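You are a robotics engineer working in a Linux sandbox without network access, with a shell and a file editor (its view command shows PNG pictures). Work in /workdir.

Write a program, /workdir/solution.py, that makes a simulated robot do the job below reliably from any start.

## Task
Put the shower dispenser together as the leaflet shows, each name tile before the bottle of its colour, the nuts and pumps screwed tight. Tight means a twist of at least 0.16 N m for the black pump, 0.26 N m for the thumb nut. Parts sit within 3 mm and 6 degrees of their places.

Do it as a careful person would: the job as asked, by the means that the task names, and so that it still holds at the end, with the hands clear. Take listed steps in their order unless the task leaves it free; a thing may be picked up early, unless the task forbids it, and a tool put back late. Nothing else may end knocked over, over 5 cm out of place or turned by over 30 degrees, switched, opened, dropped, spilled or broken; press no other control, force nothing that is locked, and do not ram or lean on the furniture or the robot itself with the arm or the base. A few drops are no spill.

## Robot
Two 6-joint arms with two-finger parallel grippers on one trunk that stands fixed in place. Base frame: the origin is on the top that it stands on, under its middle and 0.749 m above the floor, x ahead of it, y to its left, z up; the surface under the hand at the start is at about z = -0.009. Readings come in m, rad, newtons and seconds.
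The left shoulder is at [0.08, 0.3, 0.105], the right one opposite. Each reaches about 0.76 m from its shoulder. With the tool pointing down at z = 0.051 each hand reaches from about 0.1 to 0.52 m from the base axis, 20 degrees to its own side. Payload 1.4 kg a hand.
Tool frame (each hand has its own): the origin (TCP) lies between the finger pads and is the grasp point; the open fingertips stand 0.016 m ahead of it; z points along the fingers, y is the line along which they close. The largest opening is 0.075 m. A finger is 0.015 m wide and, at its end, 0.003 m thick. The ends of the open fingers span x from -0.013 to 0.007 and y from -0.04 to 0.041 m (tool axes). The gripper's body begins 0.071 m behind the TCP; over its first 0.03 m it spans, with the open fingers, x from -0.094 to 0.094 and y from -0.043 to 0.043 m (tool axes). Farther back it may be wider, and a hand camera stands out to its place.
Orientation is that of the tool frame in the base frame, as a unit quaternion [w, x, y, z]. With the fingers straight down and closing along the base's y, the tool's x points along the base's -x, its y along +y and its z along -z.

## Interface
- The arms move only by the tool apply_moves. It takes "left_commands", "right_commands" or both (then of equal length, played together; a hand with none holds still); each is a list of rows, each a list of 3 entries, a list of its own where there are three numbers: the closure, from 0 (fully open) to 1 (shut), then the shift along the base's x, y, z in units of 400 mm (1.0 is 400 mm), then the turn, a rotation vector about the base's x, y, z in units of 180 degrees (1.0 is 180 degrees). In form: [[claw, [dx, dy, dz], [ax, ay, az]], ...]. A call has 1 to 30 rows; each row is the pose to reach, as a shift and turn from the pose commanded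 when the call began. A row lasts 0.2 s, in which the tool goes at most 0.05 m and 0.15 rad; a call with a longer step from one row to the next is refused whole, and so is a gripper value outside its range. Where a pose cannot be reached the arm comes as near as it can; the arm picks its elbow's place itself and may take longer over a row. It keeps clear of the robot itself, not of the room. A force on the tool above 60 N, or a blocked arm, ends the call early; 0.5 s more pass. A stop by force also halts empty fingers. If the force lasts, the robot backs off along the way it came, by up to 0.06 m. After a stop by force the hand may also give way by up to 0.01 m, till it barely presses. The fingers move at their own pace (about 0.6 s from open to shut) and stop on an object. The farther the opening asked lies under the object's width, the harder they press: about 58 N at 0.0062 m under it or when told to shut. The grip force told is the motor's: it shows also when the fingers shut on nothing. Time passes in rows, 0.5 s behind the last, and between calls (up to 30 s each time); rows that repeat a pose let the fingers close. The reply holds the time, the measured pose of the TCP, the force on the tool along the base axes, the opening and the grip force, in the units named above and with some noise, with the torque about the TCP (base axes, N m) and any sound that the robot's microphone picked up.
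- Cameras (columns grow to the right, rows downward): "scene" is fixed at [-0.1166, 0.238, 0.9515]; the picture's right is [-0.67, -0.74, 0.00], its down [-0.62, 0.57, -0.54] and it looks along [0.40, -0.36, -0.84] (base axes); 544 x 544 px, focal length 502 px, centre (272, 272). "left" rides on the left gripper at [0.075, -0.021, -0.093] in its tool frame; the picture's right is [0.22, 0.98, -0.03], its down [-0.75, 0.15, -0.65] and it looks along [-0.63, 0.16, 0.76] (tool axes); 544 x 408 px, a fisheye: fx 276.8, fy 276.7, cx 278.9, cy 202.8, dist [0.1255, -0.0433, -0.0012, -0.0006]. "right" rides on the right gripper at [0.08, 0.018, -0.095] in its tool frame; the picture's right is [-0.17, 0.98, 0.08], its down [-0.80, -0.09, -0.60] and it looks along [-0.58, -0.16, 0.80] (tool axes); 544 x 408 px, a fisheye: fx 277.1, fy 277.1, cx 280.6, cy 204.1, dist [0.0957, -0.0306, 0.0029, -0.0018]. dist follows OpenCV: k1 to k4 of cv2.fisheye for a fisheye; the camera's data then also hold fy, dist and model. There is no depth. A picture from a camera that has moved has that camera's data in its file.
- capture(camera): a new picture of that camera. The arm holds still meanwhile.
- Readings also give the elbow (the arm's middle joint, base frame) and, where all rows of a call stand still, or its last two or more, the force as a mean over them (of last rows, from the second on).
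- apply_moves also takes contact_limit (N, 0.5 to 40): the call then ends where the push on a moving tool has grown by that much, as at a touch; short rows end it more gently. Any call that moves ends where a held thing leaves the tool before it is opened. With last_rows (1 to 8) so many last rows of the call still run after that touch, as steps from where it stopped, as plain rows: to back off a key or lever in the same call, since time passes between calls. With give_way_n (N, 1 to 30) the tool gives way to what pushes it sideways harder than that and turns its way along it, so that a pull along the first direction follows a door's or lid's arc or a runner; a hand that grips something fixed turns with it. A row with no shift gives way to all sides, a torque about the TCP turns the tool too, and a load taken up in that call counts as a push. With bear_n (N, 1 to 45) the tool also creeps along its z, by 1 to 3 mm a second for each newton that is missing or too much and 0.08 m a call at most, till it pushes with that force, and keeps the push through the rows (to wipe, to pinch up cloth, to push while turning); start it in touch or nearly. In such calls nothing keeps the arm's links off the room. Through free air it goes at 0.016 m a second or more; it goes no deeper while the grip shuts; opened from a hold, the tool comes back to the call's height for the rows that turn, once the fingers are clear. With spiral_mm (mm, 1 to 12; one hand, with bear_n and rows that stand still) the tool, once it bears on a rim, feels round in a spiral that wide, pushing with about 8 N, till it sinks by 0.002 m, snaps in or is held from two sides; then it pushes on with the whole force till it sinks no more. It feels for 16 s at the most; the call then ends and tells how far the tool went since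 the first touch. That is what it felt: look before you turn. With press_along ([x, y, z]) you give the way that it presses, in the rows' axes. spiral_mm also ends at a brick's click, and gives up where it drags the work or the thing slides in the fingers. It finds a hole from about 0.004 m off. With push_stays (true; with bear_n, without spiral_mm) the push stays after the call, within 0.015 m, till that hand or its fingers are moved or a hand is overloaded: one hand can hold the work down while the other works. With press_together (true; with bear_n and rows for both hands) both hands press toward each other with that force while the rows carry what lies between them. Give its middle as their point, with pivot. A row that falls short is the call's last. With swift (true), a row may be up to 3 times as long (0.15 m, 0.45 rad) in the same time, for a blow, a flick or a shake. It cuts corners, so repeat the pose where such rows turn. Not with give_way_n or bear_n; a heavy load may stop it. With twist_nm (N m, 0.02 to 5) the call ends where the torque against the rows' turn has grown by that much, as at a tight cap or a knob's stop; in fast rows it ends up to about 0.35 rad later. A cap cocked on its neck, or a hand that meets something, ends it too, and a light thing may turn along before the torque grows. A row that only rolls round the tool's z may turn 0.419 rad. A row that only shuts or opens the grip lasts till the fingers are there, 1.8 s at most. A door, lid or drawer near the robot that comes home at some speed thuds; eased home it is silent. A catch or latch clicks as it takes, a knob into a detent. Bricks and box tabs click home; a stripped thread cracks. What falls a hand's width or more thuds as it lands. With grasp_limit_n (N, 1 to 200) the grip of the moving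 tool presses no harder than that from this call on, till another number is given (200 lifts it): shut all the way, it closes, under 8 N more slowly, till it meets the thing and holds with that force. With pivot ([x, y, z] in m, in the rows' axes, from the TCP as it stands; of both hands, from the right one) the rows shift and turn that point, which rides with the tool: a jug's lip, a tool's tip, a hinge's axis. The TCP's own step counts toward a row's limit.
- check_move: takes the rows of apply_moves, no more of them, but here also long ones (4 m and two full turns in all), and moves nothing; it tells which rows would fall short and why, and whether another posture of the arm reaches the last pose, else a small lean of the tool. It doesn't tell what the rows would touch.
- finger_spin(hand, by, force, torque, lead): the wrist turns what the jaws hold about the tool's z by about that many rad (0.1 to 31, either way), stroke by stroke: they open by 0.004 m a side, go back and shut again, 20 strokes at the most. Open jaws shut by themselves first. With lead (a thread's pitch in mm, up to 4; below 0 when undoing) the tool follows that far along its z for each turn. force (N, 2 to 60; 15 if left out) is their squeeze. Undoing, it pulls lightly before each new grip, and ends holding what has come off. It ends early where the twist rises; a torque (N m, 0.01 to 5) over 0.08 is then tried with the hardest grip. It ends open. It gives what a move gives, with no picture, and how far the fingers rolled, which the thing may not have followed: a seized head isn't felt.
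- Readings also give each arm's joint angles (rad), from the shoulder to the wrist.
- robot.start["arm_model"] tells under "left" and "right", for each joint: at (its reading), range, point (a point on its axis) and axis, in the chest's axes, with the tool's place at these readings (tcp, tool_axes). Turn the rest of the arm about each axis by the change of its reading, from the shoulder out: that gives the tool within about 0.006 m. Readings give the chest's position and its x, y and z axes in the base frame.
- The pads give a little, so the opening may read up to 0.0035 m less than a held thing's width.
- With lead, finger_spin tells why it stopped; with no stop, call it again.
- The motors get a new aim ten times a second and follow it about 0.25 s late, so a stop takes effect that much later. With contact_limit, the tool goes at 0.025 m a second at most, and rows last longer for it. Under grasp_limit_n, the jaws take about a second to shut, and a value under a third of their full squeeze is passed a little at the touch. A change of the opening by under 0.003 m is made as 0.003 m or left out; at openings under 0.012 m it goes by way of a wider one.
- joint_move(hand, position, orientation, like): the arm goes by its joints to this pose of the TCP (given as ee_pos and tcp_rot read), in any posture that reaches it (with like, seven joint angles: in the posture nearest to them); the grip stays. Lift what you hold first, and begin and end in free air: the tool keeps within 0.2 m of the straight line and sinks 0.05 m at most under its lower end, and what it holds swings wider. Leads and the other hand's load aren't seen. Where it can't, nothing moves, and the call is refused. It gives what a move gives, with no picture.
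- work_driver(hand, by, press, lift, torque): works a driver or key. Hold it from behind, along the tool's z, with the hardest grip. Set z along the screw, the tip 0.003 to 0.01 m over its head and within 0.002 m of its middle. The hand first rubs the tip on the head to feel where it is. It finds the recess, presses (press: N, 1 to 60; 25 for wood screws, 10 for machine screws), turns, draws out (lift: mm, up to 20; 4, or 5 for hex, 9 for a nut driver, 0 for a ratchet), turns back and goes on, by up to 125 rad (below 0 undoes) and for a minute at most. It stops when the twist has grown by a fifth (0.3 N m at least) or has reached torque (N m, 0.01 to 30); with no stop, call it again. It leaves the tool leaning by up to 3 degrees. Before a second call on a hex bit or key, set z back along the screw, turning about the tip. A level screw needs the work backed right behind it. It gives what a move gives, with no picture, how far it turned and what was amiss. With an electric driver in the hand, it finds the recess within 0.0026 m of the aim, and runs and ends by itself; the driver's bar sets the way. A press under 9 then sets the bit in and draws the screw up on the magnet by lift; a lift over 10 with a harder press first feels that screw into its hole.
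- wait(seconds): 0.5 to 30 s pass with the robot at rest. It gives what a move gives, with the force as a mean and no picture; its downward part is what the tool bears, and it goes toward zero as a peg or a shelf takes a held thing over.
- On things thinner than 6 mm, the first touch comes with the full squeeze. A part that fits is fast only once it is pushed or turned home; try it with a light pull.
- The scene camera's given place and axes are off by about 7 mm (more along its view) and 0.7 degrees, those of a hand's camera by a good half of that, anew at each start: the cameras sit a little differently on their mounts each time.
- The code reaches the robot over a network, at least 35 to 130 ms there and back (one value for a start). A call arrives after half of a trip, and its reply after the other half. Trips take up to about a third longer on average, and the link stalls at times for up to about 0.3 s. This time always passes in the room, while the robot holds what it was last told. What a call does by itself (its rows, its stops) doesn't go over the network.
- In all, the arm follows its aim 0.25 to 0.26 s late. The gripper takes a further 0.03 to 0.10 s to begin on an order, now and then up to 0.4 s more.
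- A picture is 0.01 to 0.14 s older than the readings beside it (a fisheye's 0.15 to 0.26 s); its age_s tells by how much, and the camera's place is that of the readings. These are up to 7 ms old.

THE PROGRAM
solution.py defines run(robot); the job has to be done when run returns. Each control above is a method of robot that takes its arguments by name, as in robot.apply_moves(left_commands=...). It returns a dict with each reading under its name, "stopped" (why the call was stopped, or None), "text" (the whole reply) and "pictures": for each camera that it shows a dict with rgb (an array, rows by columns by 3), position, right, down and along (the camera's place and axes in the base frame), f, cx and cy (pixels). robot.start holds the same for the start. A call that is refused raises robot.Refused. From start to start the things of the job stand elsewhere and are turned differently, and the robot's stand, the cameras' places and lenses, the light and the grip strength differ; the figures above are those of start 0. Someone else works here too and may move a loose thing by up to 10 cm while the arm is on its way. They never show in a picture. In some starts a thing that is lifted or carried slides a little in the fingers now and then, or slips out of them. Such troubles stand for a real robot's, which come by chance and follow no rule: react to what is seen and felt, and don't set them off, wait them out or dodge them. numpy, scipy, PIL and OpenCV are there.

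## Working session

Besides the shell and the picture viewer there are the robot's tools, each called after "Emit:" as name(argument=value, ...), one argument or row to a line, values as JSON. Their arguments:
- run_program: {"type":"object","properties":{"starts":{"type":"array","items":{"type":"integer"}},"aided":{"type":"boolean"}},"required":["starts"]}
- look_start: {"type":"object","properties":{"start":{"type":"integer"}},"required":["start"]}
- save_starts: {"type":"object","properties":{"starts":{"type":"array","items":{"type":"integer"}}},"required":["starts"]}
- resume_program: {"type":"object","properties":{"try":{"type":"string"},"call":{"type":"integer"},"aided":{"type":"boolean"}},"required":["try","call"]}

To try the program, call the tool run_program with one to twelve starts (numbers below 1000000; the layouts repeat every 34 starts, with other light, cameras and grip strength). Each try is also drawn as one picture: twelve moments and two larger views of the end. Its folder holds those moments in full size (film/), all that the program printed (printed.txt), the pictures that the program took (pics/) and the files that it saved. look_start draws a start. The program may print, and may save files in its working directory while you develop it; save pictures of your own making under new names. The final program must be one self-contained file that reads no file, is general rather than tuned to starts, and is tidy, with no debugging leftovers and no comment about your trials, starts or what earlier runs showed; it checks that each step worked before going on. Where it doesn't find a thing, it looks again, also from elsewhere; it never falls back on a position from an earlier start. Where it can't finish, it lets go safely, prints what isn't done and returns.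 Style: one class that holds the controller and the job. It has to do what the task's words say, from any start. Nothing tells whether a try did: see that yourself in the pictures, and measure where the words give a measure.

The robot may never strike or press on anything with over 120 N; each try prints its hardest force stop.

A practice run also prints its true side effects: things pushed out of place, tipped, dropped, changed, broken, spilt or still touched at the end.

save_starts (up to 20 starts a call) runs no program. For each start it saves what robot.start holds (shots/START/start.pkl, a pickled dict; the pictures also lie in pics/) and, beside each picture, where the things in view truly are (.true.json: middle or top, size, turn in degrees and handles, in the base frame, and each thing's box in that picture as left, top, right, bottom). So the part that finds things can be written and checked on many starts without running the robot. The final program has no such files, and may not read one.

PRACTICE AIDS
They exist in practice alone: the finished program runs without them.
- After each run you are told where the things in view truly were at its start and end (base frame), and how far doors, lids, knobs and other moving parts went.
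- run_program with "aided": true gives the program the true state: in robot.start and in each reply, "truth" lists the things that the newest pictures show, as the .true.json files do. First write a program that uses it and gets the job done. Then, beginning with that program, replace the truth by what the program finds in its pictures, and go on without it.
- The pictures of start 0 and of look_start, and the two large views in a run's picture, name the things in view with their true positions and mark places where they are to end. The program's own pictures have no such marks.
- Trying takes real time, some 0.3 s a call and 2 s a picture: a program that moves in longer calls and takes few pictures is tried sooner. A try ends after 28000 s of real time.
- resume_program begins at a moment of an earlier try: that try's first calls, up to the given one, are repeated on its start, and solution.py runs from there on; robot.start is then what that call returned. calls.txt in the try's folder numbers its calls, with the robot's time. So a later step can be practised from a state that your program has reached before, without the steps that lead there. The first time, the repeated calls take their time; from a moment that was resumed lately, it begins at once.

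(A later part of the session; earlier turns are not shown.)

```bash
cd /workdir; cat src/70_handling.py src/80_job.py
```

```text
    # ------------------------------------------------------------ handling

    def take(self, move):
        """Grip the part after a last look at it."""
        arm, part, back = move.arm, move.part, shift(z=-GRIPS[move.part.kind].back)
        self.move, part.inspected = move, False
        if np.isinf(move.cost):
            raise RuntimeError("the %s is out of reach" % part.kind)
        self.open_to(arm, move.width + SPARE)
        self.travel(arm, joint_angles(arm.base, part.pose @ move.grip @ back))
        views = [self.look(arm)]
        if part.seat is not None:
            self.set_stand(self.see_stand(views, False))
            part.pose = self.see_seated(views, part, 0.001)
        elif (shows(views[0], part, self.besides(part))
              and self.refit(views, part, (0.008, 0.004, 0.002)) < 0.7 * STOCK[part.kind][1]):
            raise RuntimeError("the %s is not where it was" % part.kind)
        move.origin, goal = part.pose, part.pose @ move.grip
        self.settle(arm, goal @ back, 0.002)
        self.glide(arm, goal)
        self.settle(arm, goal)
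        if length(gap(arm.tool, goal)[:3]) > 0.005:
            self.glide(arm, goal @ back)
            raise RuntimeError("something keeps the fingers from the %s" % part.kind)
        if part.kind == "tile" and abs(part.pose[2, 1]) > 0.9:
            tips = carry(arm.tool[None], finger_balls(arm.opening))[0]
            self.dip(arm, (tips[:, 2] - tips[:, 3]).min() - centre_of(part)[2] + 0.006)
        slack = gap(invert(move.grip), invert(arm.tool) @ part.pose) * [1, 0, 1, 0, 1, 0]
        arm.part, arm.width, arm.grasp = part, move.width, invert(nudge(invert(move.grip), slack))
        self.open_to(arm, 0)
        self.check_grip(arm)

    def holds(self, arm):
        return -min(0.005, 0.8 * arm.width) < arm.opening - arm.width < 0.003

    def check_grip(self, arm):
        if not self.holds(arm):
            raise RuntimeError("the %s is not in the fingers as it should be" % arm.part.kind)

    def edge_away(self, arm, goal):
        """Glide toward the goal as far as the arm reaches and comes no nearer to anything than it should."""
        q = np.r_[[arm.q], joint_angles(arm.base, between(arm.tool, goal, 0.008))]
        free = self.clearances(arm, q, self.besides(arm.part))
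        fine = (self.room(arm, q) > -0.06) & (free > np.minimum(free[0], 0) - 0.004).all(1)
        if fine[1]:
            self.follow(arm, q[1:][np.logical_and.accumulate(fine[1:])])

    def let_go(self, arm):
        part, arm.part = arm.part, None
        self.open_to(arm, max(arm.width, arm.opening) + SPARE)
        self.edge_away(arm, arm.tool @ shift(z=-GRIPS[part.kind].back))

    def see_held(self, arm, views, anew=True):
        """Correct the held part's pose in the fingers; anew, also where it has clearly slid or swung between them."""
        self.check_grip(arm)
        part, axes, blockers = arm.part, arm.tool[:3, :3], self.besides(arm.part)
        steps = np.kron(np.eye(2), axes)
        steps[:3, 3:] = np.cross(axes.T, part.pose[:3, 3] - arm.tool[:3, 3]).T
        lone = sum(shows(view, part, blockers) for view in views) < 2
        wobble = {"bottle": 0.01 * (not lone), "tile": 0.03}.get(part.kind, 0.01)
        spread = steps * [0.001, 0.0005, 0.001, wobble, 0.02, wobble]
        slides = {(x, 0, z, 0, 0, 0): 1.6 for x in (0, -4, 4, -8, 8) for z in (0, -4, 4, 8)}
        slides |= {(0, 0, 0, 0, swing, 0): 1.6 for swing in (-12, -8, -4, 4, 8, 12)}
        slides |= {(*-sunk * axes[2] * [1, 0, 1], 0, 0, 0): min(sunk, 1)
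                   for sunk in np.arange(0, min(21, 300 * part.shape.radius), 4)}
        fits = [(fit_outline(views, part.shape, nudge(part.pose, spread @ slide), spread, (0.004, 0.002, 0.001),
                             blockers, 0.02), doubt) for slide, doubt in slides.items() if anew or not doubt]
        best = fits[np.argmax([fit.share - doubt * (0.8 / (fit.count + 1) ** 0.5 + 0.13 * lone)
                               for fit, doubt in fits])][0]
        part.pose, arm.grasp = best.pose, invert(best.pose) @ arm.tool
        return best.share

    def put_down(self, arm, spot):
        part = arm.part
        self.travel(arm, joint_angles(arm.base, shift(z=LIFT) @ spot @ arm.grasp))
        if part.kind != "pump":
            self.see_held(arm, [self.look(arm)])
        self.glide(arm, shift(z=-0.002) @ spot @ arm.grasp, 0.005)
        self.settle(arm, shift(z=-0.002) @ spot @ arm.grasp, 0.002)
        self.let_go(arm)
        part.pose = spot

    def watch(self, arm, level):
        """Bring the other hand's camera to where it sees the held part from the side, down to this level."""
        part, hand, (_, across, ahead, place) = arm.part, hand_of(arm), arm.tool[:3].T
        point, marks = 0.3 * place + 0.7 * apply(part.pose, level * Z)[0], apply(part.pose, part.shape.edges[::9, :3])

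        def dislike(ways):
            seen = np.mean([~hidden_by(hand.shape, hand.pose, mark, point + 0.2 * ways, 0.001) for mark in marks], 0)
            return -4 * np.abs(ways @ across) - ways @ ahead - 25 * np.minimum(seen, 0.3)

        _, other, q = self.viewpoint(self.other(arm), point, 0.18 - level / 2, dislike, self.besides(part))
        self.open_to(other, 0.013)
        with contextlib.suppress(RuntimeError):
            self.travel(other, q)

    def sight(self, arm, seat, anew=True):
        """Look at the held part and the stand together, with the other hand too if that stands by.

        For a pump, the stand counts as being where its bottle is.
        """
        on_bottle = arm.part.kind == "pump"
        views = [self.look(eye) for eye in (arm, self.other(arm)) if not self.parked(eye)]
        self.set_stand(self.see_stand(views[:1], not on_bottle))
        for view in views[1:]:
            view.pose = self.stand.pose @ invert(self.see_stand([view], not on_bottle)) @ view.pose
        self.see_held(arm, views, anew)
        if on_bottle:
            bottle = min(self.fitted("bottle"), key=lambda bottle: abs(bottle.seat[0, 3] - seat[0, 3]))
            self.set_stand(self.see_seated(views, bottle, 0.0003) @ invert(bottle.seat))

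    def height_over(self, arm, seat):
        return (invert(self.stand.pose) @ arm.part.pose - seat)[2, 3]

    def hover(self, arm, aim, level, tolerance):
        """Hold the part where a short dip brings it to the aim, most exactly so at this level of the part.

        What the shoulder alone can make good counts little.
        """
        goal, point = self.stand.pose @ aim @ arm.grasp, apply(invert(arm.grasp), level * Z)[0]
        q = joint_angles(arm.base, goal)
        if not self.room(arm, q) > -0.04:
            raise RuntimeError("the seat is out of reach with this grip")
        sweep = jacobian(arm.base, q, apply(goal, point)[0])[:3, 1]
        q[1] += (0.002 + 4 * tolerance) / sweep[2]
        weights = np.diag([1, 1, 0.25, 0.02, 0.02, GRIPS[arm.part.kind].lever])
        weights[:2, 2] = -sweep[:2] / sweep[2]
        goal = tool_pose(arm.base, q)
        self.settle(arm, goal, tolerance, point, weights)
        if length((apply(goal, point) - apply(arm.tool, point))[0] * [1, 1, 0.5]) > 0.0075:
            raise RuntimeError("something keeps the %s from its place" % arm.part.kind)

    def peck(self, arm, seat, mouth, level, play):
        """Dip the part at the mouth, each time a little farther aside, until it goes in; says whether it did."""
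        inside = max(mouth - 0.004, mouth / 2)
        for n in range(8):
            aside = 0.55 * play * n ** 0.5 * np.exp(2.4j * n)
            self.sight(arm, seat)
            self.hover(arm, shift(aside.real, aside.imag, mouth) @ seat, level, 0.4 * play)
            self.dip(arm, max(self.height_over(arm, seat) - mouth, 0) + 0.004)
            if self.height_over(arm, seat) > mouth - 0.001:
                self.dip(arm, 0.006)
            for _ in range(2):
                before = self.height_over(arm, seat)
                if before > inside - 0.002:
                    self.glide(arm, shift(z=-min(mouth, 0.007) - 0.002) @ arm.tool, 0.003)
                if self.height_over(arm, seat) > before - 0.003:
                    break
            if self.height_over(arm, seat) < inside + 0.002:
                self.sight(arm, seat, False)
                if self.height_over(arm, seat) < inside:
                    return True
            top = max(self.height_over(arm, seat), mouth)
            self.glide(arm, self.stand.pose @ shift(z=top + 0.009) @ seat @ arm.grasp, 0.005)
        return False

    def lower(self, arm, seat, height):
        """Lower the part bit by bit to this height over its seat, as long as it follows."""
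        before = np.inf
        while height + 0.001 < self.height_over(arm, seat) < before - 0.002:
            before = self.height_over(arm, seat)
            self.glide(arm, self.stand.pose @ shift(z=max(before - 0.016, height)) @ seat @ arm.grasp, 0.005)

    def insert(self, arm, seat):
        """Aim the part by sight and work it down into its seat; says whether it got there."""
        for n, (mouth, level, play) in enumerate(self.scale * np.array(GRIPS[arm.part.kind].mouths)):
            if n:
                self.park(self.other(arm))
                self.lower(arm, seat, mouth + 0.006)
                if self.height_over(arm, seat) > mouth + 0.015:
                    return False
            self.watch(arm, level)
            if not n:
                self.sight(arm, seat)
                self.hover(arm, shift(z=mouth) @ seat, level, 0.0012)
            if not self.peck(arm, seat, mouth, level, play):
                return False
        self.lower(arm, seat, -0.002)
        return self.height_over(arm, seat) < 0.005 and length(gap(self.stand.pose @ seat, arm.part.pose)[:2]) < 0.005

    def withdraw(self, arm, seat):
        """Raise the held part out of its seat; says whether it is clear of it."""
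        for _ in range(4):
            depth = rise_of(arm.part, self.scale) - self.height_over(arm, seat)
            if depth < 0.005 or length(gap(self.stand.pose @ seat, arm.part.pose)[:2]) > 0.03:
                return True
            self.edge_away(arm, shift(z=depth + 0.003) @ arm.tool)
        return False

    def fit(self, arm, seat):
        """Carry the held part to its seat, put it in and see that it is there."""
        part, rise = arm.part, shift(z=rise_of(arm.part, self.scale))
        self.travel(arm, joint_angles(arm.base, rise @ self.stand.pose @ seat @ arm.grasp))
        for _ in range(3):
            if self.insert(arm, seat):
                self.let_go(arm)
                part.seat = upright(seat)
                return self.confirm(part)
            self.withdraw(arm, seat)
        raise RuntimeError("the %s does not go in" % part.kind)

    def fit_at_seat(self, views, part):
        """The best fit of a part that should be in its seat but may have stuck beside the mouth."""
        stuck = turn("z", np.arange(6))[:, :3, 0] * 0.004 + GRIPS[part.kind].mouths[-1][0] * Z
        fits = [fit_outline(views, part.shape, shift(*offset) @ part.pose, flat(0.002, 0.03, up, 0.02),
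                            (0.004, 0.003, 0.002), self.besides(part))
                for offsets, up in (([0 * Z], 0.0005), (stuck, 0.003)) for offset in offsets]
        return max(fits, key=lambda fit: fit.share + 0.05 * (fit is fits[0]))

    def confirm(self, part):
        """Check that the part sits in its seat; if it doesn't, it counts as loose again unless it is screwed fast."""
        views = []
        for _ in range(2):
            top = apply(self.stand.pose @ part.seat, part.shape.high * Z)[0]
            views += self.look_at(top, 0.13 + part.shape.radius, 2, part)
            self.set_stand(self.see_stand(views))
            fit = self.fit_at_seat(views, part)
            miss, part.pose = gap(part.pose, fit.pose), fit.pose
            if fit.share > 0.7 * STOCK[part.kind][1] and length(miss[:3]) < 0.004 and length(miss[3:5]) < 6 * DEG:
                if part.kind == "pump":
                    nozzle = yaw_of(invert(self.stand.pose) @ best_roll(views, part, self.besides(part)))
                    part.seat = shift(*part.seat[:3, 3]) @ turn("z", nozzle)
                return self.set_stand(self.stand.pose)
        if not (part.tight and part.turned):
            part.seat, part.turned = None, 0.0
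        raise RuntimeError("the %s does not sit in its place" % part.kind)

    def stroke(self, move):
        """Grip the seated part, turn it clockwise and let go; says whether the twist that it needs was reached."""
        arm, part, thread = move.arm, move.part, THREADS[move.part.kind]
        self.take(move)
        start, axis = arm.tool, shift(*part.pose[:3, 3])
        angles = np.linspace(0, move.angle, int(move.angle / thread.pace) + 2)[:30]
        aims = joint_angles(arm.base, axis @ turn("z", -angles) @ invert(axis) @ start)
        aims = aims[np.logical_and.accumulate(self.room(arm, aims) > -0.03)]
        if len(aims) < 2:
            raise RuntimeError("the wrist can't turn the %s from here" % part.kind)
        lead = 0.8 * lead_for(arm, aims[1:], np.tanh(np.diff(aims, axis=0) / 0.0033))
        resisted = self.send(arm, aims[1:] + lead, twist_nm=TWIST_MARGIN * thread.torque)
        turned = (0.5 - yaw_of(arm.tool @ invert(start))) % (2 * np.pi) - 0.5
        shares = np.minimum([part.turned, part.turned + turned], 2 * np.pi * thread.turns) / (2 * np.pi * thread.turns)
        part.seat = part.seat @ self.scaled(0, 0, thread.travel * (shares[0] - shares[1]))
        part.seat = part.seat @ turn("z", -turned * (part.kind == "pump"))
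        part.turned += turned
        self.let_go(arm)
        self.set_stand(self.stand.pose)
        return resisted

    def screw(self, part):
        """Turn the seated part until it has run down its thread and has twice resisted with the twist asked for."""
        run_down, resisted = 2 * np.pi * THREADS[part.kind].turns, 0
        move = self.plan_stroke(part, 8)
        for _ in range(60):
            resisted = (resisted + 1) * self.stroke(move)
            if resisted > 1 or part.turned > run_down + 4 * np.pi * (len(part.failures) + 1):
                break
            if part.kind == "pump":
                move = self.plan_stroke(part, 2 if resisted else 8)
        part.tight = resisted > 1 and (part.turned > 0.7 * run_down or len(part.failures) > 2)
        self.confirm(part)
        if not part.tight:
            raise RuntimeError("the %s does not come tight as it should" % part.kind)
    # ------------------------------------------------------------ the steps

    def choices(self, kind):
        """The loose parts of this kind, each with the seat that it would go to next."""
        seats = [self.scaled(*place) for place in SEATS[kind]]
        if kind in COLOURED:
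            by_colour = sorted(self.all_of(kind), key=lambda part: part.redness)
            return [(part, seats[place]) for part, place in zip(by_colour, self.order) if part.seat is None]
        empty = [seat for seat in seats if all(abs(part.seat[0, 3] - seat[0, 3]) > 0.01 for part in self.fitted(kind))]
        return [(part, seat) for part in self.loose(kind) for seat in empty[:1 if len(empty) > 2 else 2]]

    def left_to_do(self, kind):
        return len(SEATS[kind]) - sum(part.tight for part in self.fitted(kind))

    def advance(self, kind):
        """Do the next thing for the parts of this kind."""
        for part in self.fitted(kind):
            if not part.tight:
                return self.screw(part)
        self.locate(kind)
        move = min((self.plan(part, seat) for part, seat in self.choices(kind)), key=lambda move: move.cost)
        if move.cost > 12 and kind == "nut":
            self.locate("pump")
            for pump, seat in self.choices("pump"):
                if clearance(np.r_[centre_of(move.part), 0.03][None, None], pump)[0] < 0:
                    move = self.plan(pump, seat, True)
                    break
        self.take(move)
        self.glide(move.arm, shift(z=LIFT) @ move.arm.tool)
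        if move.spot is None:
            return self.fit(move.arm, move.seat)
        return self.put_down(move.arm, move.spot)

    def free_hands(self):
        """Put down what a hand still carries, or let go of what it grips."""
        for arm in self.arms:
            part = arm.part
            if not part:
                continue
            lifted = length(gap(self.move.origin, part.pose)[:3]) > 0.008
            if part.seat is None and lifted and self.holds(arm) and self.withdraw(arm, self.move.seat):
                spots = np.r_[[self.move.origin], self.free_spots(part, self.move.origin)]
                costs = self.access(arm, part, spots @ arm.grasp, arm.width, LIFT) + self.random.random(len(spots))
                self.put_down(arm, spots[np.argmin(np.r_[99, costs[1:]])])
            else:
                self.let_go(arm)
                if part.seat is None and lifted:
                    self.things = self.besides(part)

    def complete(self, kind):
        """Fit all parts of this kind, taking up the work anew after each mishap."""
        mishaps, upset = 0, False
        for _ in range(40):
            if not self.left_to_do(kind):
                return
            try:
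                if upset:
                    self.free_hands()
                    self.relocate_stand()
                upset, self.move = False, None
                self.advance(kind)
            except (RuntimeError, self.robot.Refused) as mishap:
                print("Mishap:", mishap)
                mishaps, upset = mishaps + (1 if self.move else 4), True
                if self.move:
                    self.move.part.failures.append((self.move.arm, self.move.arm.tool))
                if mishaps > 11:
                    break
        raise RuntimeError("giving up on the %ss" % kind)

    def run(self):
        """Do the job, leave the hands clear and say what isn't done."""
        steps = [self.take_stock] + [functools.partial(self.complete, kind) for kind in SEATS]
        for stage in (steps, [self.free_hands], *([functools.partial(self.park, arm)] for arm in self.arms)):
            try:
                for step in stage:
                    step()
            except (RuntimeError, self.robot.Refused) as reason:
                print("Stopped:", reason)
        undone = ["%d x %s" % (self.left_to_do(kind), kind) for kind in SEATS if self.left_to_do(kind)]
        print("Not done: " + ", ".join(undone) if undone else "The dispenser is assembled.")


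def run(robot):
    DispenserAssembly(robot).run()
```

```bash
cd /workdir; cat src/50_motion.py src/55_paths.py; cat dev/harness.py; cat solution.py; cat sm.sh lg.sh
```

```text
# ---------------------------------------------------------------- the job

# How much more twist is given than is asked for.
TWIST_MARGIN = 1.25
PARKED = np.array([0, -0.45, 1.15, 1.33, 0, 0])
# Postures (shoulder to roll) that keep the hand high and near its base, and the swings to look from.
SURVEY = (((-0.1, 1.3, 1.45, -0.8, 1.9), (-1.4, -0.7, 0, 0.7, 1.4)), ((-0.5, 1.9, 1.45, -1.2, 1.7), (1.2, 0, -1.2)),
          ((-0.3, 1.45, 1.45, 0, 0), (-0.8, 0, 0.8)), ((-0.5, 1.9, 1.45, 1.2, -1.7), (1.2, 0, -1.2)),
          ((-0.1, 1.3, 1.45, 0.8, -1.9), (-1.4, -0.7, 0, 0.7, 1.4)))


class DispenserAssembly:
    """Controls both arms and does the job. A step that doesn't work raises RuntimeError."""

    def __init__(self, robot):
        self.robot = robot
        self.random = np.random.default_rng(0)
        self.arms = [make_arm(robot.start, "left", 1), make_arm(robot.start, "right", -1)]
        self.things = []
        self.stand = self.table = self.order = self.reply = self.move = None
        self.scale = 1.0
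        self.read(robot.start)

    # ------------------------------------------------------------ moving

    def read(self, reply):
        """Take in the readings and work out where the hands truly are."""
        self.reply = reply
        for arm in self.arms:
            reading = read_joints(reply, arm.name, arm.side)
            arm.heading = np.clip(arm.heading + (reading[0] - arm.reading[0]) / TRIM_MEAN[10], -1, 1)
            arm.reading = reading
            arm.q = reading + self.error(arm, reading)
            arm.tool = tool_pose(arm.base, arm.q)
            arm.opening = reply[arm.name + "_gripper_width"]
            if arm.part:
                arm.part.pose = arm.tool @ invert(arm.grasp)

    def error(self, arm, q):
        return error_terms(q, arm.heading) @ arm.trim[JOINT_TRIMS]

    def sag(self, arm, q):
        """How far the joints give under the part that the hand holds."""
        weight = GRIPS[arm.part.kind].weight if arm.part else 0.0
        return -weight * jacobian(arm.base, q, tool_pose(arm.base, q)[:3, 3])[2] / STIFFNESS

    def send(self, arm, aims, **options):
        """Command these true joint angles, one row for each; says whether a limit on the twist ended the move."""
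        if not (self.room(arm, np.array(aims)) > -0.15).all():
            raise RuntimeError("a pose is out of reach")
        commands = np.clip([q - self.error(arm, q) - self.sag(arm, q) for q in aims], JOINT_LOW, JOINT_HIGH)
        commands = subdivide([arm.command, *commands], 0.048)
        for first in range(0, len(commands), 30):
            origin, batch = tool_pose(arm.stated_base, arm.command), commands[first:first + 30]
            steps = [gap(origin, pose) for pose in tool_pose(arm.stated_base, batch)]
            rows = [[arm.closure, (step[:3] / 0.4).tolist(), (step[3:] / np.pi).tolist()] for step in steps]
            self.read(self.robot.apply_moves(**{arm.name + "_commands": rows}, **options))
            arm.command, stop = batch[-1], self.reply["stopped"] or ""
            if stop or "out of reach" in self.reply["text"]:
                self.hold_still(arm)
                if "torque" not in stop and (stop or length(arm.reading - commands[-1]) > 0.08):
                    raise RuntimeError(stop or "the %s arm falls short" % arm.name)
                return bool(stop)
        return False

    def hold_still(self, stopped):
        """Make the measured poses the commanded ones, which are unknown for both arms once one has been stopped."""
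        for arm in (self.other(stopped), stopped):
            arm.command = arm.reading
            with contextlib.suppress(self.robot.Refused):
                self.read(self.robot.joint_move(hand=arm.name, position=self.reply[arm.name + "_ee_pos"],
                                                orientation=self.reply[arm.name + "_tcp_rot"],
                                                like=self.reply[arm.name + "_joint angles"]))

    def follow(self, arm, aims):
        """Move through these joint angles, each joint's command leading by its friction."""
        leading = aims + 0.88 * lead_for(arm, aims, np.tanh(np.diff([arm.q, *aims], axis=0) * len(aims) / 0.004))
        self.send(arm, [*leading, leading[-1], leading[-1], aims[-1]])

    def glide(self, arm, goal, step=0.008):
        """Move the tool in a straight line, by step (m) in each row."""
        self.follow(arm, joint_angles(arm.base, between(arm.tool, goal, step)))

    def settle(self, arm, goal, tolerance=0.001, point=0 * Z, weights=np.diag([1, 1, 0.5, 0.03, 0.03, 0.03])):
        """Coax a few joints at a time through their friction until this point of the tool is where it should be.

        What the friction turns out to be beyond the expected is kept as the arm's drag.
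        """
        goal = goal @ shift(*point)
        choices = weights @ jacobian(arm.base, arm.q, goal[:3, 3]) * JOINT_SETS[:, None]
        for _ in range(9):
            miss, start = weights @ gap(arm.tool @ shift(*point), goal), arm.q
            if np.abs(miss).max() < tolerance:
                return
            steps = np.linalg.pinv(choices) @ miss * JOINT_SETS
            leads = lead_for(arm, [start], np.sign(steps))
            doubts = JERK * np.abs(leads) + 0.1 * np.abs(steps)
            left = np.c_[dot(choices, steps[:, None]) - miss, length(choices * doubts[:, None])]
            best = (length(left) + (self.room(arm, start + steps) < min(self.room(arm, start), -0.005) - 1e-4)).argmin()
            step = steps[best] / max(1, length(steps[best]) / 0.08)
            self.send(arm, [start + step + np.clip(0.2 * step, -0.002, 0.002) + leads[best]] * 3 + [start + step])
            made = (arm.q - start) * np.sign(step)
            lack = np.clip(0.6 * (np.abs(step) - made), -0.008, 0.008) + 0.0015 * (made < 0.0015)
            arm.drag = np.clip(arm.drag + lack * [step < 0, step > 0], -0.5 * DEAD_BAND, 0.025)
        arm.drag = 0.5 * arm.drag

    def dip(self, arm, depth):
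        """Lower or raise the hand by the shoulder alone, which keeps its aim."""
        angle = -depth / jacobian(arm.base, arm.q, arm.tool[:3, 3])[2, 1]
        self.follow(arm, arm.q + np.outer(np.linspace(0, angle, 5)[1:], np.eye(6)[1]))

    def open_to(self, arm, opening, force=200):
        arm.closure = float(np.clip(1 - opening / FULL_OPENING, 0, 1))
        for _ in range(4):
            self.send(arm, [arm.q] * 2, grasp_limit_n=force)
            if abs(arm.opening - opening) < 0.003 or self.reply[arm.name + "_finger_force"] > min(0.8 * force, 25):
                return
    # ------------------------------------------------------------ keeping clear

    def other(self, arm):
        return self.arms[arm is self.arms[0]]

    def besides(self, *excepted):
        return [thing for thing in self.things if not any(thing is other for other in excepted)]

    def room(self, arm, q):
        """How far the joints are from their limits; negative where they can't take these angles."""
        points, axes, _ = linkage(shift(), q)
        outreach = dot(points[..., 4, :], np.cross(axes[..., 1, :], Z))
        q = q - arm.trim[:6]
        room = np.minimum(np.minimum(q - JOINT_LOW, JOINT_HIGH - q).min(-1) - 0.03, 4 * (outreach - 0.06))
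        return np.nan_to_num(room, nan=-1.0)

    def balls(self, arm, q, opening=None):
        """Balls that fill the hand (as it is, or empty with this opening) and the arm, for each row of joint angles."""
        points, axes, tool = linkage(arm.base, q)
        local = hand_balls(arm.side, opening or arm.opening)
        local[:, 3] += TILT_DOUBT * np.maximum(-local[:, 2], 0)
        if arm.part and not opening:
            edges = arm.part.shape.edges[::7]
            local = np.r_[local, np.c_[apply(invert(arm.grasp), edges[:, :3]), edges[:, 12]]]
        return carry(tool, local), link_balls(points, axes)

    def clearances(self, arm, q, things, opening=None):
        """For each row of joint angles, the distances (up to 0.04) to each thing, to both arms and to the table.

        With an opening, this looks ahead to an empty hand that works while the other arm is parked.
        While a bottle is unaccounted for, the table counts as that high.
        """
        hand, links = self.balls(arm, q, opening)
        balls = np.concatenate([hand, links[:, 2:]], 1)
        posture = PARKED if opening else self.other(arm).q
        others = np.concatenate(self.balls(self.other(arm), posture[None]), 1)[0]
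        others = np.r_[others[others[:, 3] > 0.013], others[::6]] + [0, 0, 0, 0.013]
        other = make_thing("robot", shift(), pieces=[cluster(others)])
        columns = [clearance(balls, thing) for thing in [*things, other]]
        offsets, upper_arm = hand[..., :3] - links[:, :1, :3], links[:, 3:4, :3] - links[:, :1, :3]
        offsets -= np.clip(dot(offsets, upper_arm) / dot(upper_arm, upper_arm), 0, 1)[..., None] * upper_arm
        table = 0.12 * (self.missing("bottle") > 0)
        columns += [(length(offsets) - hand[..., 3]).min(1) - 0.045, (balls[..., 2] - balls[..., 3]).min(1) - table]
        return np.minimum(np.stack(columns, 1), 0.04)

    def route(self, arm, goal):
        """A clear joint path to the goal: the shortest in a random road map, whose roads are tested as needed."""
        if not self.room(arm, goal) > -0.03:
            raise RuntimeError("a pose is out of reach")
        ends, things = np.array([arm.q, goal]), self.besides(arm.part)
        tightest = self.clearances(arm, ends, things) - 0.002
        least_room = min(0, self.room(arm, ends).min()) - 0.001

        def clear(q):
            away = length(tool_pose(arm.base, q)[:, None, :3, 3] - tool_pose(arm.base, ends)[:, :3, 3])
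            margin = np.minimum((tightest + 6 * berth * away[..., None]).min(1), berth)
            return (self.clearances(arm, q, things) > margin).all(1) & (self.room(arm, q) > least_room)

        for count, berth in ((0, 0.02), (150, 0.02), (400, 0.02), (400, 0.01), (900, 0.005)):
            nodes = self.random.dirichlet([0.4] * 3, count) @ [*ends, PARKED]
            nodes += self.random.normal(size=(count, 6)) * self.random.uniform(0.03, 0.2 + count / 1500, (count, 1))
            nodes = np.vstack([nodes, *arm.trail[:count]])
            nodes = np.r_[ends, nodes[clear(nodes)]]
            roads = length((nodes[:, None] - nodes) * [1, 1, 0.8, 0.6, 0.5, 0.3]) + 0.05
            path = shortest_way(roads ** (1 + count / 1000), lambda pair: clear(subdivide(nodes[pair], 0.008)).all())
            if path:
                arm.trail = [*nodes[path], *arm.trail[:20]]
                return nodes[path]
        raise RuntimeError("there is no clear way for the %s arm" % arm.name)

    def travel(self, arm, goal):
        """Go to these joint angles by a clear way, slowly where it is tight."""
        if not self.other(arm).part and goal is not PARKED:
            self.park(self.other(arm))
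        path, aims, arm.drag = self.route(arm, goal), [], 0.0
        for leg in zip(path, path[1:]):
            steps = subdivide(leg, 0.004)
            free = self.clearances(arm, steps, self.besides(arm.part)).min(1)
            rows = np.cumsum(0.004 / np.clip(1.1 * np.minimum(free, 0.008 * np.arange(len(free), 0, -1)), 0.008, 1))
            aims.extend(steps[np.flatnonzero(np.diff(np.floor(rows), append=-1))])
        self.follow(arm, np.array(aims))

    def parked(self, arm):
        return np.abs(arm.q - PARKED).max() < 0.1

    def park(self, arm):
        if not self.parked(arm):
            self.travel(arm, PARKED)
from core import *
import traceback
class Rec:
    """robot proxy: counts calls, logs them to log.txt, keeps truth"""
    def __init__(s,r,n=0): s.r=r;s.start=r.start;s.Refused=r.Refused;s.n=n;s.T={};s.f=open('log.txt','a',buffering=1);s.note(r.start);s.clock=0
    def note(s,o):
        for t in o.get('truth') or []:
            for k in list(s.T):
                if k[0]==t['name'] and (t['name'] not in('black pump','thumb nut') or length(np.array(k[1])-t['centre'])<.02):
                    if length(np.array(k[1])-t['centre'])>.004 and any(w in k[0] for w in('holder','rest','leaflet','stand')): s.log('   MOVED',k[0],k[1],t['centre'],'call',s.n)
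                    del s.T[k]
        for t in o.get('truth') or []: s.T[t['name'],tuple(t['centre'])]=t
        if 'truth' in o: s.now=o['truth']
    def log(s,*a): print(*a,file=s.f)
    def __getattr__(s,k):
        def f(**kw):
            if os.path.exists('/workdir/STOP'): raise SystemExit
            s.n+=1
            try: o=getattr(s.r,k)(**kw)
            except s.Refused as e: s.log('   #%d REFUSED'%s.n,k,e);raise
            s.note(o);s.clock=o.get('clock',s.clock)
            x=[l for l in o.get('text','').split('\n') if l and not l.startswith(('left_','right_','clock','chest','left joints','right joints'))]
            x=[l for l in x if k!='capture' and not (l.startswith('Ran ') and len(l)<22) and 'joints allow' not in l and 'torque grew' not in l]
            if x: s.log('   #%d'%s.n,k,' | '.join(x)[:400])
            F=max(length(np.array(o.get(a+'_contact_force',[0.]))) for a in('left','right'))
            if F>14: s.log('   FORCE %.0f call %d'%(F,s.n))
            return o
        return f
def fmt(g): return '[%s | %s]'%(' '.join('%.1f'%x for x in g[:3]*1e3),' '.join('%.1f'%x for x in g[3:]/DEG))
class Job(DispenserAssembly):
    quick=False
    def log(s,*a): s.robot.log('%d t%.0f'%(s.robot.n,s.robot.clock),*a)
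    def save(s,tag,extra=None):
        r=s.robot;s.robot=None;s.reply={k:v for k,v in s.reply.items() if k!='pictures'};s.extra=extra
        pickle.dump((s,r.n,r.T),open('ck_%04d_%s.pkl'%(r.n,tag),'wb'));s.robot=r;s.extra=None
    def shot(s,view,things,tag):
        im=gam(cv2.resize(np.ascontiguousarray(view.rgb[...,::-1]),None,fx=1.5,fy=1.5,interpolation=cv2.INTER_CUBIC))
        for th in things:
            t=outline(view,th.shape,th.pose,s.besides(th))
            for p,a in zip(t.pixels,agreement(t)): cv2.circle(im,tuple(np.round((1.5*p+.25)*4).astype(int)),4,(0,int(255*a),int(255*(1-a))),-1,cv2.LINE_AA,2)
        cv2.imwrite('o_%04d_%s.jpg'%(s.robot.n,tag),im)
    def off(s,th):
        T=[t for t in getattr(s.robot,'now',[]) if KEY[th.kind] in t['name']]
        if not T: return ''
        t=min(T,key=lambda t:length(centre_of(th)[:2]-t['centre'][:2]));return 'true off %.0f tilt %.0f/%.0f'%(1e3*length(centre_of(th)[:2]-t['centre'][:2]),t['tilt'],np.arccos(min(th.pose[2,2],1))/DEG)
    def refit(s,views,thing,*a,**k):
        p=thing.pose;r=super().refit(views,thing,*a,**k)
        if 0<len(views)<4:
            s.log('refit%d'%len(views),thing.kind,'%.2f'%r,fmt(gap(p,thing.pose)),s.off(thing))
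            for i,v in enumerate(views):
                if len(views)==1 or r<.5: s.shot(v,[thing],'refit%d'%i)
        return r
    def see_held(s,arm,views,*a):
        p=arm.part.pose;r=super().see_held(arm,views,*a);T=invert(arm.tool);s.log('held %.2f'%r,fmt(gap(T@p,T@arm.part.pose)))
        for v,tag in zip(views,('held','side')): s.shot(v,[t for t in s.things if t is s.stand or t.seat is not None or t is arm.part],tag)
        return r
    def fit_stand(s,views,*a):
        r=super().fit_stand(views,*a)
        if a[1][0]==.018: return r
        s.log('stand%d %.2f n%d'%(len(views),r.share,r.count),fmt(gap(s.stand.pose,r.pose)),'z %.1f'%(r.pose[2,3]*1e3))
        if r.share<.3 and r.count>60: p=s.stand.pose;s.set_stand(r.pose);s.shot(views[0],[t for t in s.things if t is s.stand or t.seat is not None],'stand');s.set_stand(p)
        return r
    def settle(s,arm,goal,tolerance=.001,point=0*Z,*a):
        n=s.robot.n;P=shift(*point);g=gap(goal@P,arm.tool@P);super().settle(arm,goal,tolerance,point,*a);s.log('settle',s.robot.n-n,fmt(g),'->',fmt(gap(goal@P,arm.tool@P)))
    def send(s,arm,aims,**k):
        q=arm.q;r=super().send(arm,aims,**k);who=sys._getframe(1).f_code.co_name
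        if who=='follow': who=sys._getframe(3).f_code.co_name
        if who in('settle','dip','glide'): pickle.dump((who,arm.name,arm.part.kind if arm.part else '',q,np.array(aims[-2]),np.array(aims[-1]),arm.q,s.sag(arm,q),s.robot.n),open('pulses.pkl','ab'))
        return r
    def over(s,arm,seat,tag,fresh=True):
        if fresh and s.robot.T: s.look(arm)
        s.log(tag,fmt(gap(seat,invert(s.stand.pose)@arm.part.pose)),s.truth(KEY[arm.part.kind],seat))
    def sight(s,arm,seat,*a):
        h=s.height_over(arm,seat)
        super().sight(arm,seat,*a);s.over(arm,seat,'OVER kin %.1f'%(h*1e3),False)
    def hover(s,*a): s.pecks+=1;super().hover(*a)
    pecks=0
    def peck(s,arm,seat,mouth,*a):
        s.pecks=0;r=super().peck(arm,seat,mouth,*a);s.log('PECK',arm.part.kind,'mouth %.1f'%(mouth*1e3),s.pecks,r);return r
    def insert(s,arm,*a):
        r=super().insert(arm,*a)
        if not r: s.log('RETRY',arm.part.kind)
        return r
    def take(s,m,*a):
        s.log('take' if hasattr(m,'angle') else 'TAKE',m.part.kind,m.arm.name,'cost %.1f lean %.0f w%.0f'%(m.cost,np.arctan2(m.grip[2,0],-m.grip[2,2])/DEG,m.width*1e3),m.part.pose[:3,3],'angle %.0f'%(m.angle/DEG) if hasattr(m,'angle') else 'spot %s'%m.spot[:2,3] if m.spot is not None else '')
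        if not hasattr(m,'angle'): s.save('take',m)
        super().take(m,*a);s.log('width %.1f of %.1f'%(m.arm.opening*1e3,m.width*1e3))
    def stroke(s,m):
        r=super().stroke(m);s.log('stroke',m.part.kind,'%.2f'%(m.part.turned/2/np.pi),'RESISTED'*r,s.truth(KEY[m.part.kind],m.part.seat));return r
    def screw(s,part):
        if s.quick and part.kind=='nut':
            m=s.plan_stroke(part,8);s.stroke(m);s.stroke(m);part.tight=True;return
        super().screw(part);s.log('TIGHT',part.kind,'%.2f'%(part.turned/2/np.pi))
    def confirm(s,part):
        seat=part.seat
        try: super().confirm(part)
        finally: s.log('SEATED' if part.seat is not None else 'UNSEATED',s.truth(KEY[part.kind],seat),'want foot %.0f'%(1e3*(seat[2,3]+part.shape.low[2])))
    patience=3;mishaps=0
    def complete(s,kind):
        s.mishaps=0
        try: super().complete(kind)
        except (TimeoutError,RuntimeError):
            s.log('GIVEUP',kind)
            if kind in('bottle','bar'): raise RuntimeError('gave up')
            s.free_hands()
    def relocate_stand(s):
        s.mishaps+=1
        if s.mishaps>=s.patience: raise TimeoutError
        super().relocate_stand()
    def advance(s,kind):
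        try: super().advance(kind)
        except Exception as e: s.log('MISHAP',kind,e,'@',' '.join(f.name for f in traceback.extract_tb(e.__traceback__) if f.filename.endswith('sol.py')));s.save('mishap');raise
    def free_hands(s):
        try: super().free_hands()
        except Exception as e: s.log('MISHAP free',e);s.save('mishap');raise
    def search(s,views,kind,*a):
        n=s.missing(kind);super().search(views,kind,*a)
        if n and (s.missing(kind) or s.stocked): s.log('SEARCH',kind,len(views),'missing',n,'->',s.missing(kind))
        if n and s.stocked: s.save('search',views)
    drops=()
    def follow(s,arm,aims):
        key=arm.part and (arm.part.kind,len(s.fitted(arm.part.kind)))
        if key in s.drops and sys._getframe(1).f_code.co_name=='travel' and len(aims)>2:
            s.drops=[d for d in s.drops if d!=key];n=np.random.default_rng().integers(1,len(aims))
            super().follow(arm,aims[:n]);s.log('DROP',key,'row %d/%d'%(n,len(aims)),arm.part.pose[:3,3])
            s.open_to(arm,arm.width+.008);s.robot.wait(seconds=.5);s.open_to(arm,0);aims=aims[n:]
        super().follow(arm,aims)
    stocked=False
    def take_stock(s):
        super().take_stock();s.stocked=True;s.save('stock');s.log('STOCK s=%.3f cpu %.0f'%(s.scale,time.process_time()),s.order,report(s,list(s.robot.T.values())) if s.robot.T else '')
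    def run(s):
        try: super().run()
        finally: s.log('END cpu %.0f'%time.process_time(),{k:s.left_to_do(k) for k in SEATS if s.left_to_do(k)});s.save('end')
    def truth(s,name,seat):
        """true pose in the true stand's frame (mm), relative to the seat"""
        T=list(s.robot.T.values());st=[t for t in T if 'stand' in t['name']];N=[t for t in getattr(s.robot,'now',[]) if name in t['name']]
        if not st or not N: return ''
        st=st[0];S=invert(shift(*st['centre'][:2],st['foot_top_z'][0])@turn('z',st['yaw']*DEG)@shift(*seat[:2,3]));P=lambda t:apply(S,np.array([t['centre']]))[0,:2]
        t=min(N,key=lambda t:length(P(t)));return '%s (%.0f %.0f) foot %.0f yaw %.0f tilt %.0f'%(t['name'].replace('name ',''),*P(t)*1e3,1e3*(t['foot_top_z'][0]-st['foot_top_z'][0]),t['yaw']-st['yaw'],t['tilt'])
def load(ck): return pickle.load(open(sorted(glob.glob('/workdir/runs/'+ck))[0],'rb'))
def begin(robot,ck=None):
    if ck is None: return Job(Rec(robot))
    j,n,T=load(ck);j.robot=Rec(robot,n);j.robot.T=T
    return j
import sys
sys.path.insert(0,'/workdir/dev')
from harness import *
def run(robot):
    n=int(os.getcwd().split('start')[-1])
    j=begin(robot);j.quick=True;j.patience=4
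    j.drops=[('tile',2)]*(n in(3,41,15,18,20,21,22))+[('pump',2)]*(n in(0,4,14,19))+[('nut',1)]*(n in(3,15,18,21))
    j.run()
# sm.sh RUN : one short block per start
for d in /workdir/runs/$1_start*; do echo "== ${d##*_}: $(grep -h "PECK" $d/log.txt | awk '{printf "%s%s%s ", substr($4,1,1), $7, ($8=="True"?"":"!")}') | $(grep -h TIGHT $d/log.txt | awk '{printf "%s ", $5}') | $(grep -h END $d/log.txt | cut -d' ' -f2,5-)"; grep -h "RETRY\|MISHAP\|MOVED\|GIVEUP\|UNSEATED\|SEARCH\|heard\|stopped" $d/log.txt | cut -c1-140 | head -${2:-8}; done
# lg.sh RUN_startK [from-call] [to-call] [exclude-regex]
awk -v a=${2:-0} -v b=${3:-99999} '{ if ($1+0>0) n=$1+0; if (n>=a && n<=b) print }' /workdir/runs/$1/log.txt | grep -v "${4:-zzzz}" | sed 's/out of reach, approached as far as the arm can//; s/-0\.0\b/0/g; s/\b0\.0\b/0/g' | cut -c1-150
```

```bash
cd /workdir; cat dev/t_srch.py dev/offl.py dev/ed.py dev/core.py build.py; ls runs | tail -30; ls runs/039_start15 | grep ck_; df -h . | tail -1
```

```text
from offl import *
def case(run,kind,which=0,near=None):
    F=[f for f in sorted(glob.glob('/workdir/runs/%s/ck_*search*'%run))];out=[]
    for f in F:
        j,n,T=plain(f.split('runs/')[1]);l=[l for l in open('/workdir/runs/%s/log.txt'%run) if l.startswith('%d '%n) and 'SEARCH' in l][0]
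        if kind in l and len(j.extra)>20:
            if which==0:
                if l.strip().endswith('0'): j.things=j.things[:-1]
                return j,j.extra,list(T.values())
            which-=1
if __name__=='__main__':
  ims=[]
  for run,kind,c in(('039_start22','tile',(.404,.093,.003)),('039_start15','tile',(.171,.141,.003)),('039_start14','bar',(.284,-.226,.027)),('039_start3','nut',(.287,-.121,.036))):
    j,V,T=case(run,kind);th=make_thing('nut',shift(*c))
    for v in (best_views(V,th,j.things,4)*4)[:4]:
        p=project(v,np.array(c));r=(.15 if kind=='bar' else .05)*277/length(v.pose[:3,3]-c);ims.append(overlay(v,[],300,box_=(p-r,p+r)))
    print(run,len(best_views(V,th,j.things,40)))
  mont(ims,4,'/workdir/v/a.jpg',['']*len(ims),1)
from harness import *
def captures(run):
    C=[int(l.split()[0]) for l in open('/workdir/runs/%s/calls.txt'%run) if 'capture' in l]
    F=sorted(glob.glob('/workdir/runs/%s/pics/*.png'%run),key=lambda f:int(f.split('/')[-1].split('_')[0]))
    return dict(zip(C,F[-len(C):]))
def view_of(j,f,opening=.045):
    p=json.load(open(f[:-3]+'json'));p['rgb']=cv2.imread(f)[...,::-1];arm=j.arms['right' in f]
    v=make_view(p);r=joint_angles(arm.stated_base,v.pose@invert(arm.stated_camera))
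    v.arm,v.opening,v.reading=arm,opening,r;v.pose=tool_pose(arm.base,r+error_terms(r,0)@arm.trim[JOINT_TRIMS])@arm.camera
    v.free,v.blockers=free_mask(v),[];return v
def plain(ck):
    j,n,T=load(ck);j.__class__=DispenserAssembly
    for a in j.arms: a.drag=0.
    for t in j.things:
        if not isinstance(t.failures,list): t.failures=[]
    return j,n,T
def sub(f,a,b):
    f='/workdir/src/'+f+'.py' if '/' not in f else f
    s=open(f).read();assert s.count(a)==1,(f,a,s.count(a));open(f,'w').write(s.replace(a,b))
def meth(f,name,new):
    """replace a method or function by new text"""
    import re
    f='/workdir/src/'+f+'.py' if '/' not in f else f
    s=open(f).read();m=re.search(r'^( *)def %s\('%name,s,re.M);assert m,name
    e=re.search(r'^ {0,%d}\S'%len(m.group(1)),s[m.end():].split('\n',1)[1],re.M)
    end=len(s) if not e else s.index('\n',m.end())+1+e.start()
    old=s[m.start():end];tail=old[len(old.rstrip('\n')):]
    open(f,'w').write(s[:m.start()]+(new.strip('\n')+tail if new else '')+s[end:])
import os
os.environ.setdefault('OPENBLAS_NUM_THREADS','1')
import glob,pickle,sys,time,json
sys.path.insert(0,'/workdir/dev')
from sol import *
import sol
from mont import mont
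cv2.setNumThreads(1)
np.set_printoptions(precision=3,suppress=True,linewidth=170)
def gam(im,g=.7): return (255*(im/255.)**g).astype(np.uint8)
def overlay(view,items,size=400,pad=12,blockers=(),box_=None):
    tr=[outline(view,s,p,blockers) for s,p in items]
    P=np.vstack([t.pixels for t in tr]+[np.zeros((0,2))])
    if box_ is not None: lo,hi=np.array(box_[0],float),np.array(box_[1],float)
    elif len(P)<2: lo,hi=np.zeros(2),np.array([544.,408])
    else: lo,hi=P.min(0)-pad,P.max(0)+pad
    k=size/max(hi-lo);c=(lo+hi)/2
    M=np.array([[k,0,size/2-k*c[0]],[0,k,size/2-k*c[1]]])
    im=gam(cv2.warpAffine(np.ascontiguousarray(view.rgb[...,::-1]),M,(size,size),flags=cv2.INTER_CUBIC))
    for t in tr:
        for p,a in zip(t.pixels,agreement(t)): cv2.circle(im,tuple(np.round((k*p+M[:,2])*4).astype(int)),5,(0,int(255*a),int(255*(1-a))),-1,cv2.LINE_AA,2)
    return im
KEY={'stand':'stand','pump holder':'pump holder','tile holder':'tile holder','bar':'locking','bottle':'bottle','tile':'name tile','pump':'black pump','nut':'nut'}
def report(j,T,V=None):
    o=[]
    for k in STOCK:
        TT=[t for t in T if KEY[k] in t['name']];s=k+':'
        for th in j.all_of(k):
            if not TT: s+=' ?';continue
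            t=min(TT,key=lambda t:length(centre_of(th)[:2]-t['centre'][:2]));s+=' %.0f'%(1e3*length(centre_of(th)[:2]-t['centre'][:2]))
            if V: s+='(%.2f)'%j.refit(V,th)
            if k in('bottle','tile') and not j.missing(k) and ('teal','cream','orange')[sum(x.redness<th.redness for x in j.all_of(k))] not in t['name']: s+='COLOUR!'
        o.append(s+' MISSING'*j.missing(k))
    return ' '.join(o)
"""python build.py -> dev/sol.py (the final program); `python build.py final` also copies it to solution.py"""
import glob,sys,re
parts=[open(f).read().strip('\n') for f in sorted(glob.glob('/workdir/src/*.py'))]
s=''
for p in parts: s+=('' if not s else '\n\n' if p.startswith('    ') else '\n\n\n')+p
s+='\n';compile(s,'sol','exec')
open('/workdir/dev/sol.py','w').write(s)
if 'final' in sys.argv: open('/workdir/solution.py','w').write(s)
print(s.count('\n'),'lines; long:',[i+1 for i,l in enumerate(s.split('\n')) if len(l)>120])
036_start33
036_start4
037_start1
037_start16
037_start33
037_start4
038_start1
038_start10
038_start11
038_start12
038_start13
038_start16
038_start2
038_start33
038_start5
038_start6
038_start8
038_start9
039_start0
039_start14
039_start15
039_start17
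039_start18
039_start19
039_start20
039_start21
039_start22
039_start3
039_start4
039_start41
ck_0120_stock.pkl
ck_0138_take.pkl
ck_0172_take.pkl
ck_0212_take.pkl
ck_0257_take.pkl
ck_0379_take.pkl
ck_0438_take.pkl
ck_0443_mishap.pkl
ck_0460_take.pkl
ck_0481_mishap.pkl
ck_0567_search.pkl
ck_0574_take.pkl
ck_0612_take.pkl
ck_0632_take.pkl
ck_0655_take.pkl
ck_0677_take.pkl
ck_0698_take.pkl
ck_0717_take.pkl
ck_0739_take.pkl
ck_0760_take.pkl
ck_0795_mishap.pkl
ck_0809_take.pkl
ck_0854_mishap.pkl
ck_0854_take.pkl
ck_1054_take.pkl
ck_1237_take.pkl
ck_1258_take.pkl
ck_1562_take.pkl
ck_1605_take.pkl
ck_1623_take.pkl
ck_1664_take.pkl
ck_1677_mishap.pkl
ck_1764_search.pkl
ck_1798_search.pkl
ck_1842_search.pkl
ck_1848_take.pkl
ck_1884_end.pkl
/dev/vda        252G   13G   69G  16% /
```

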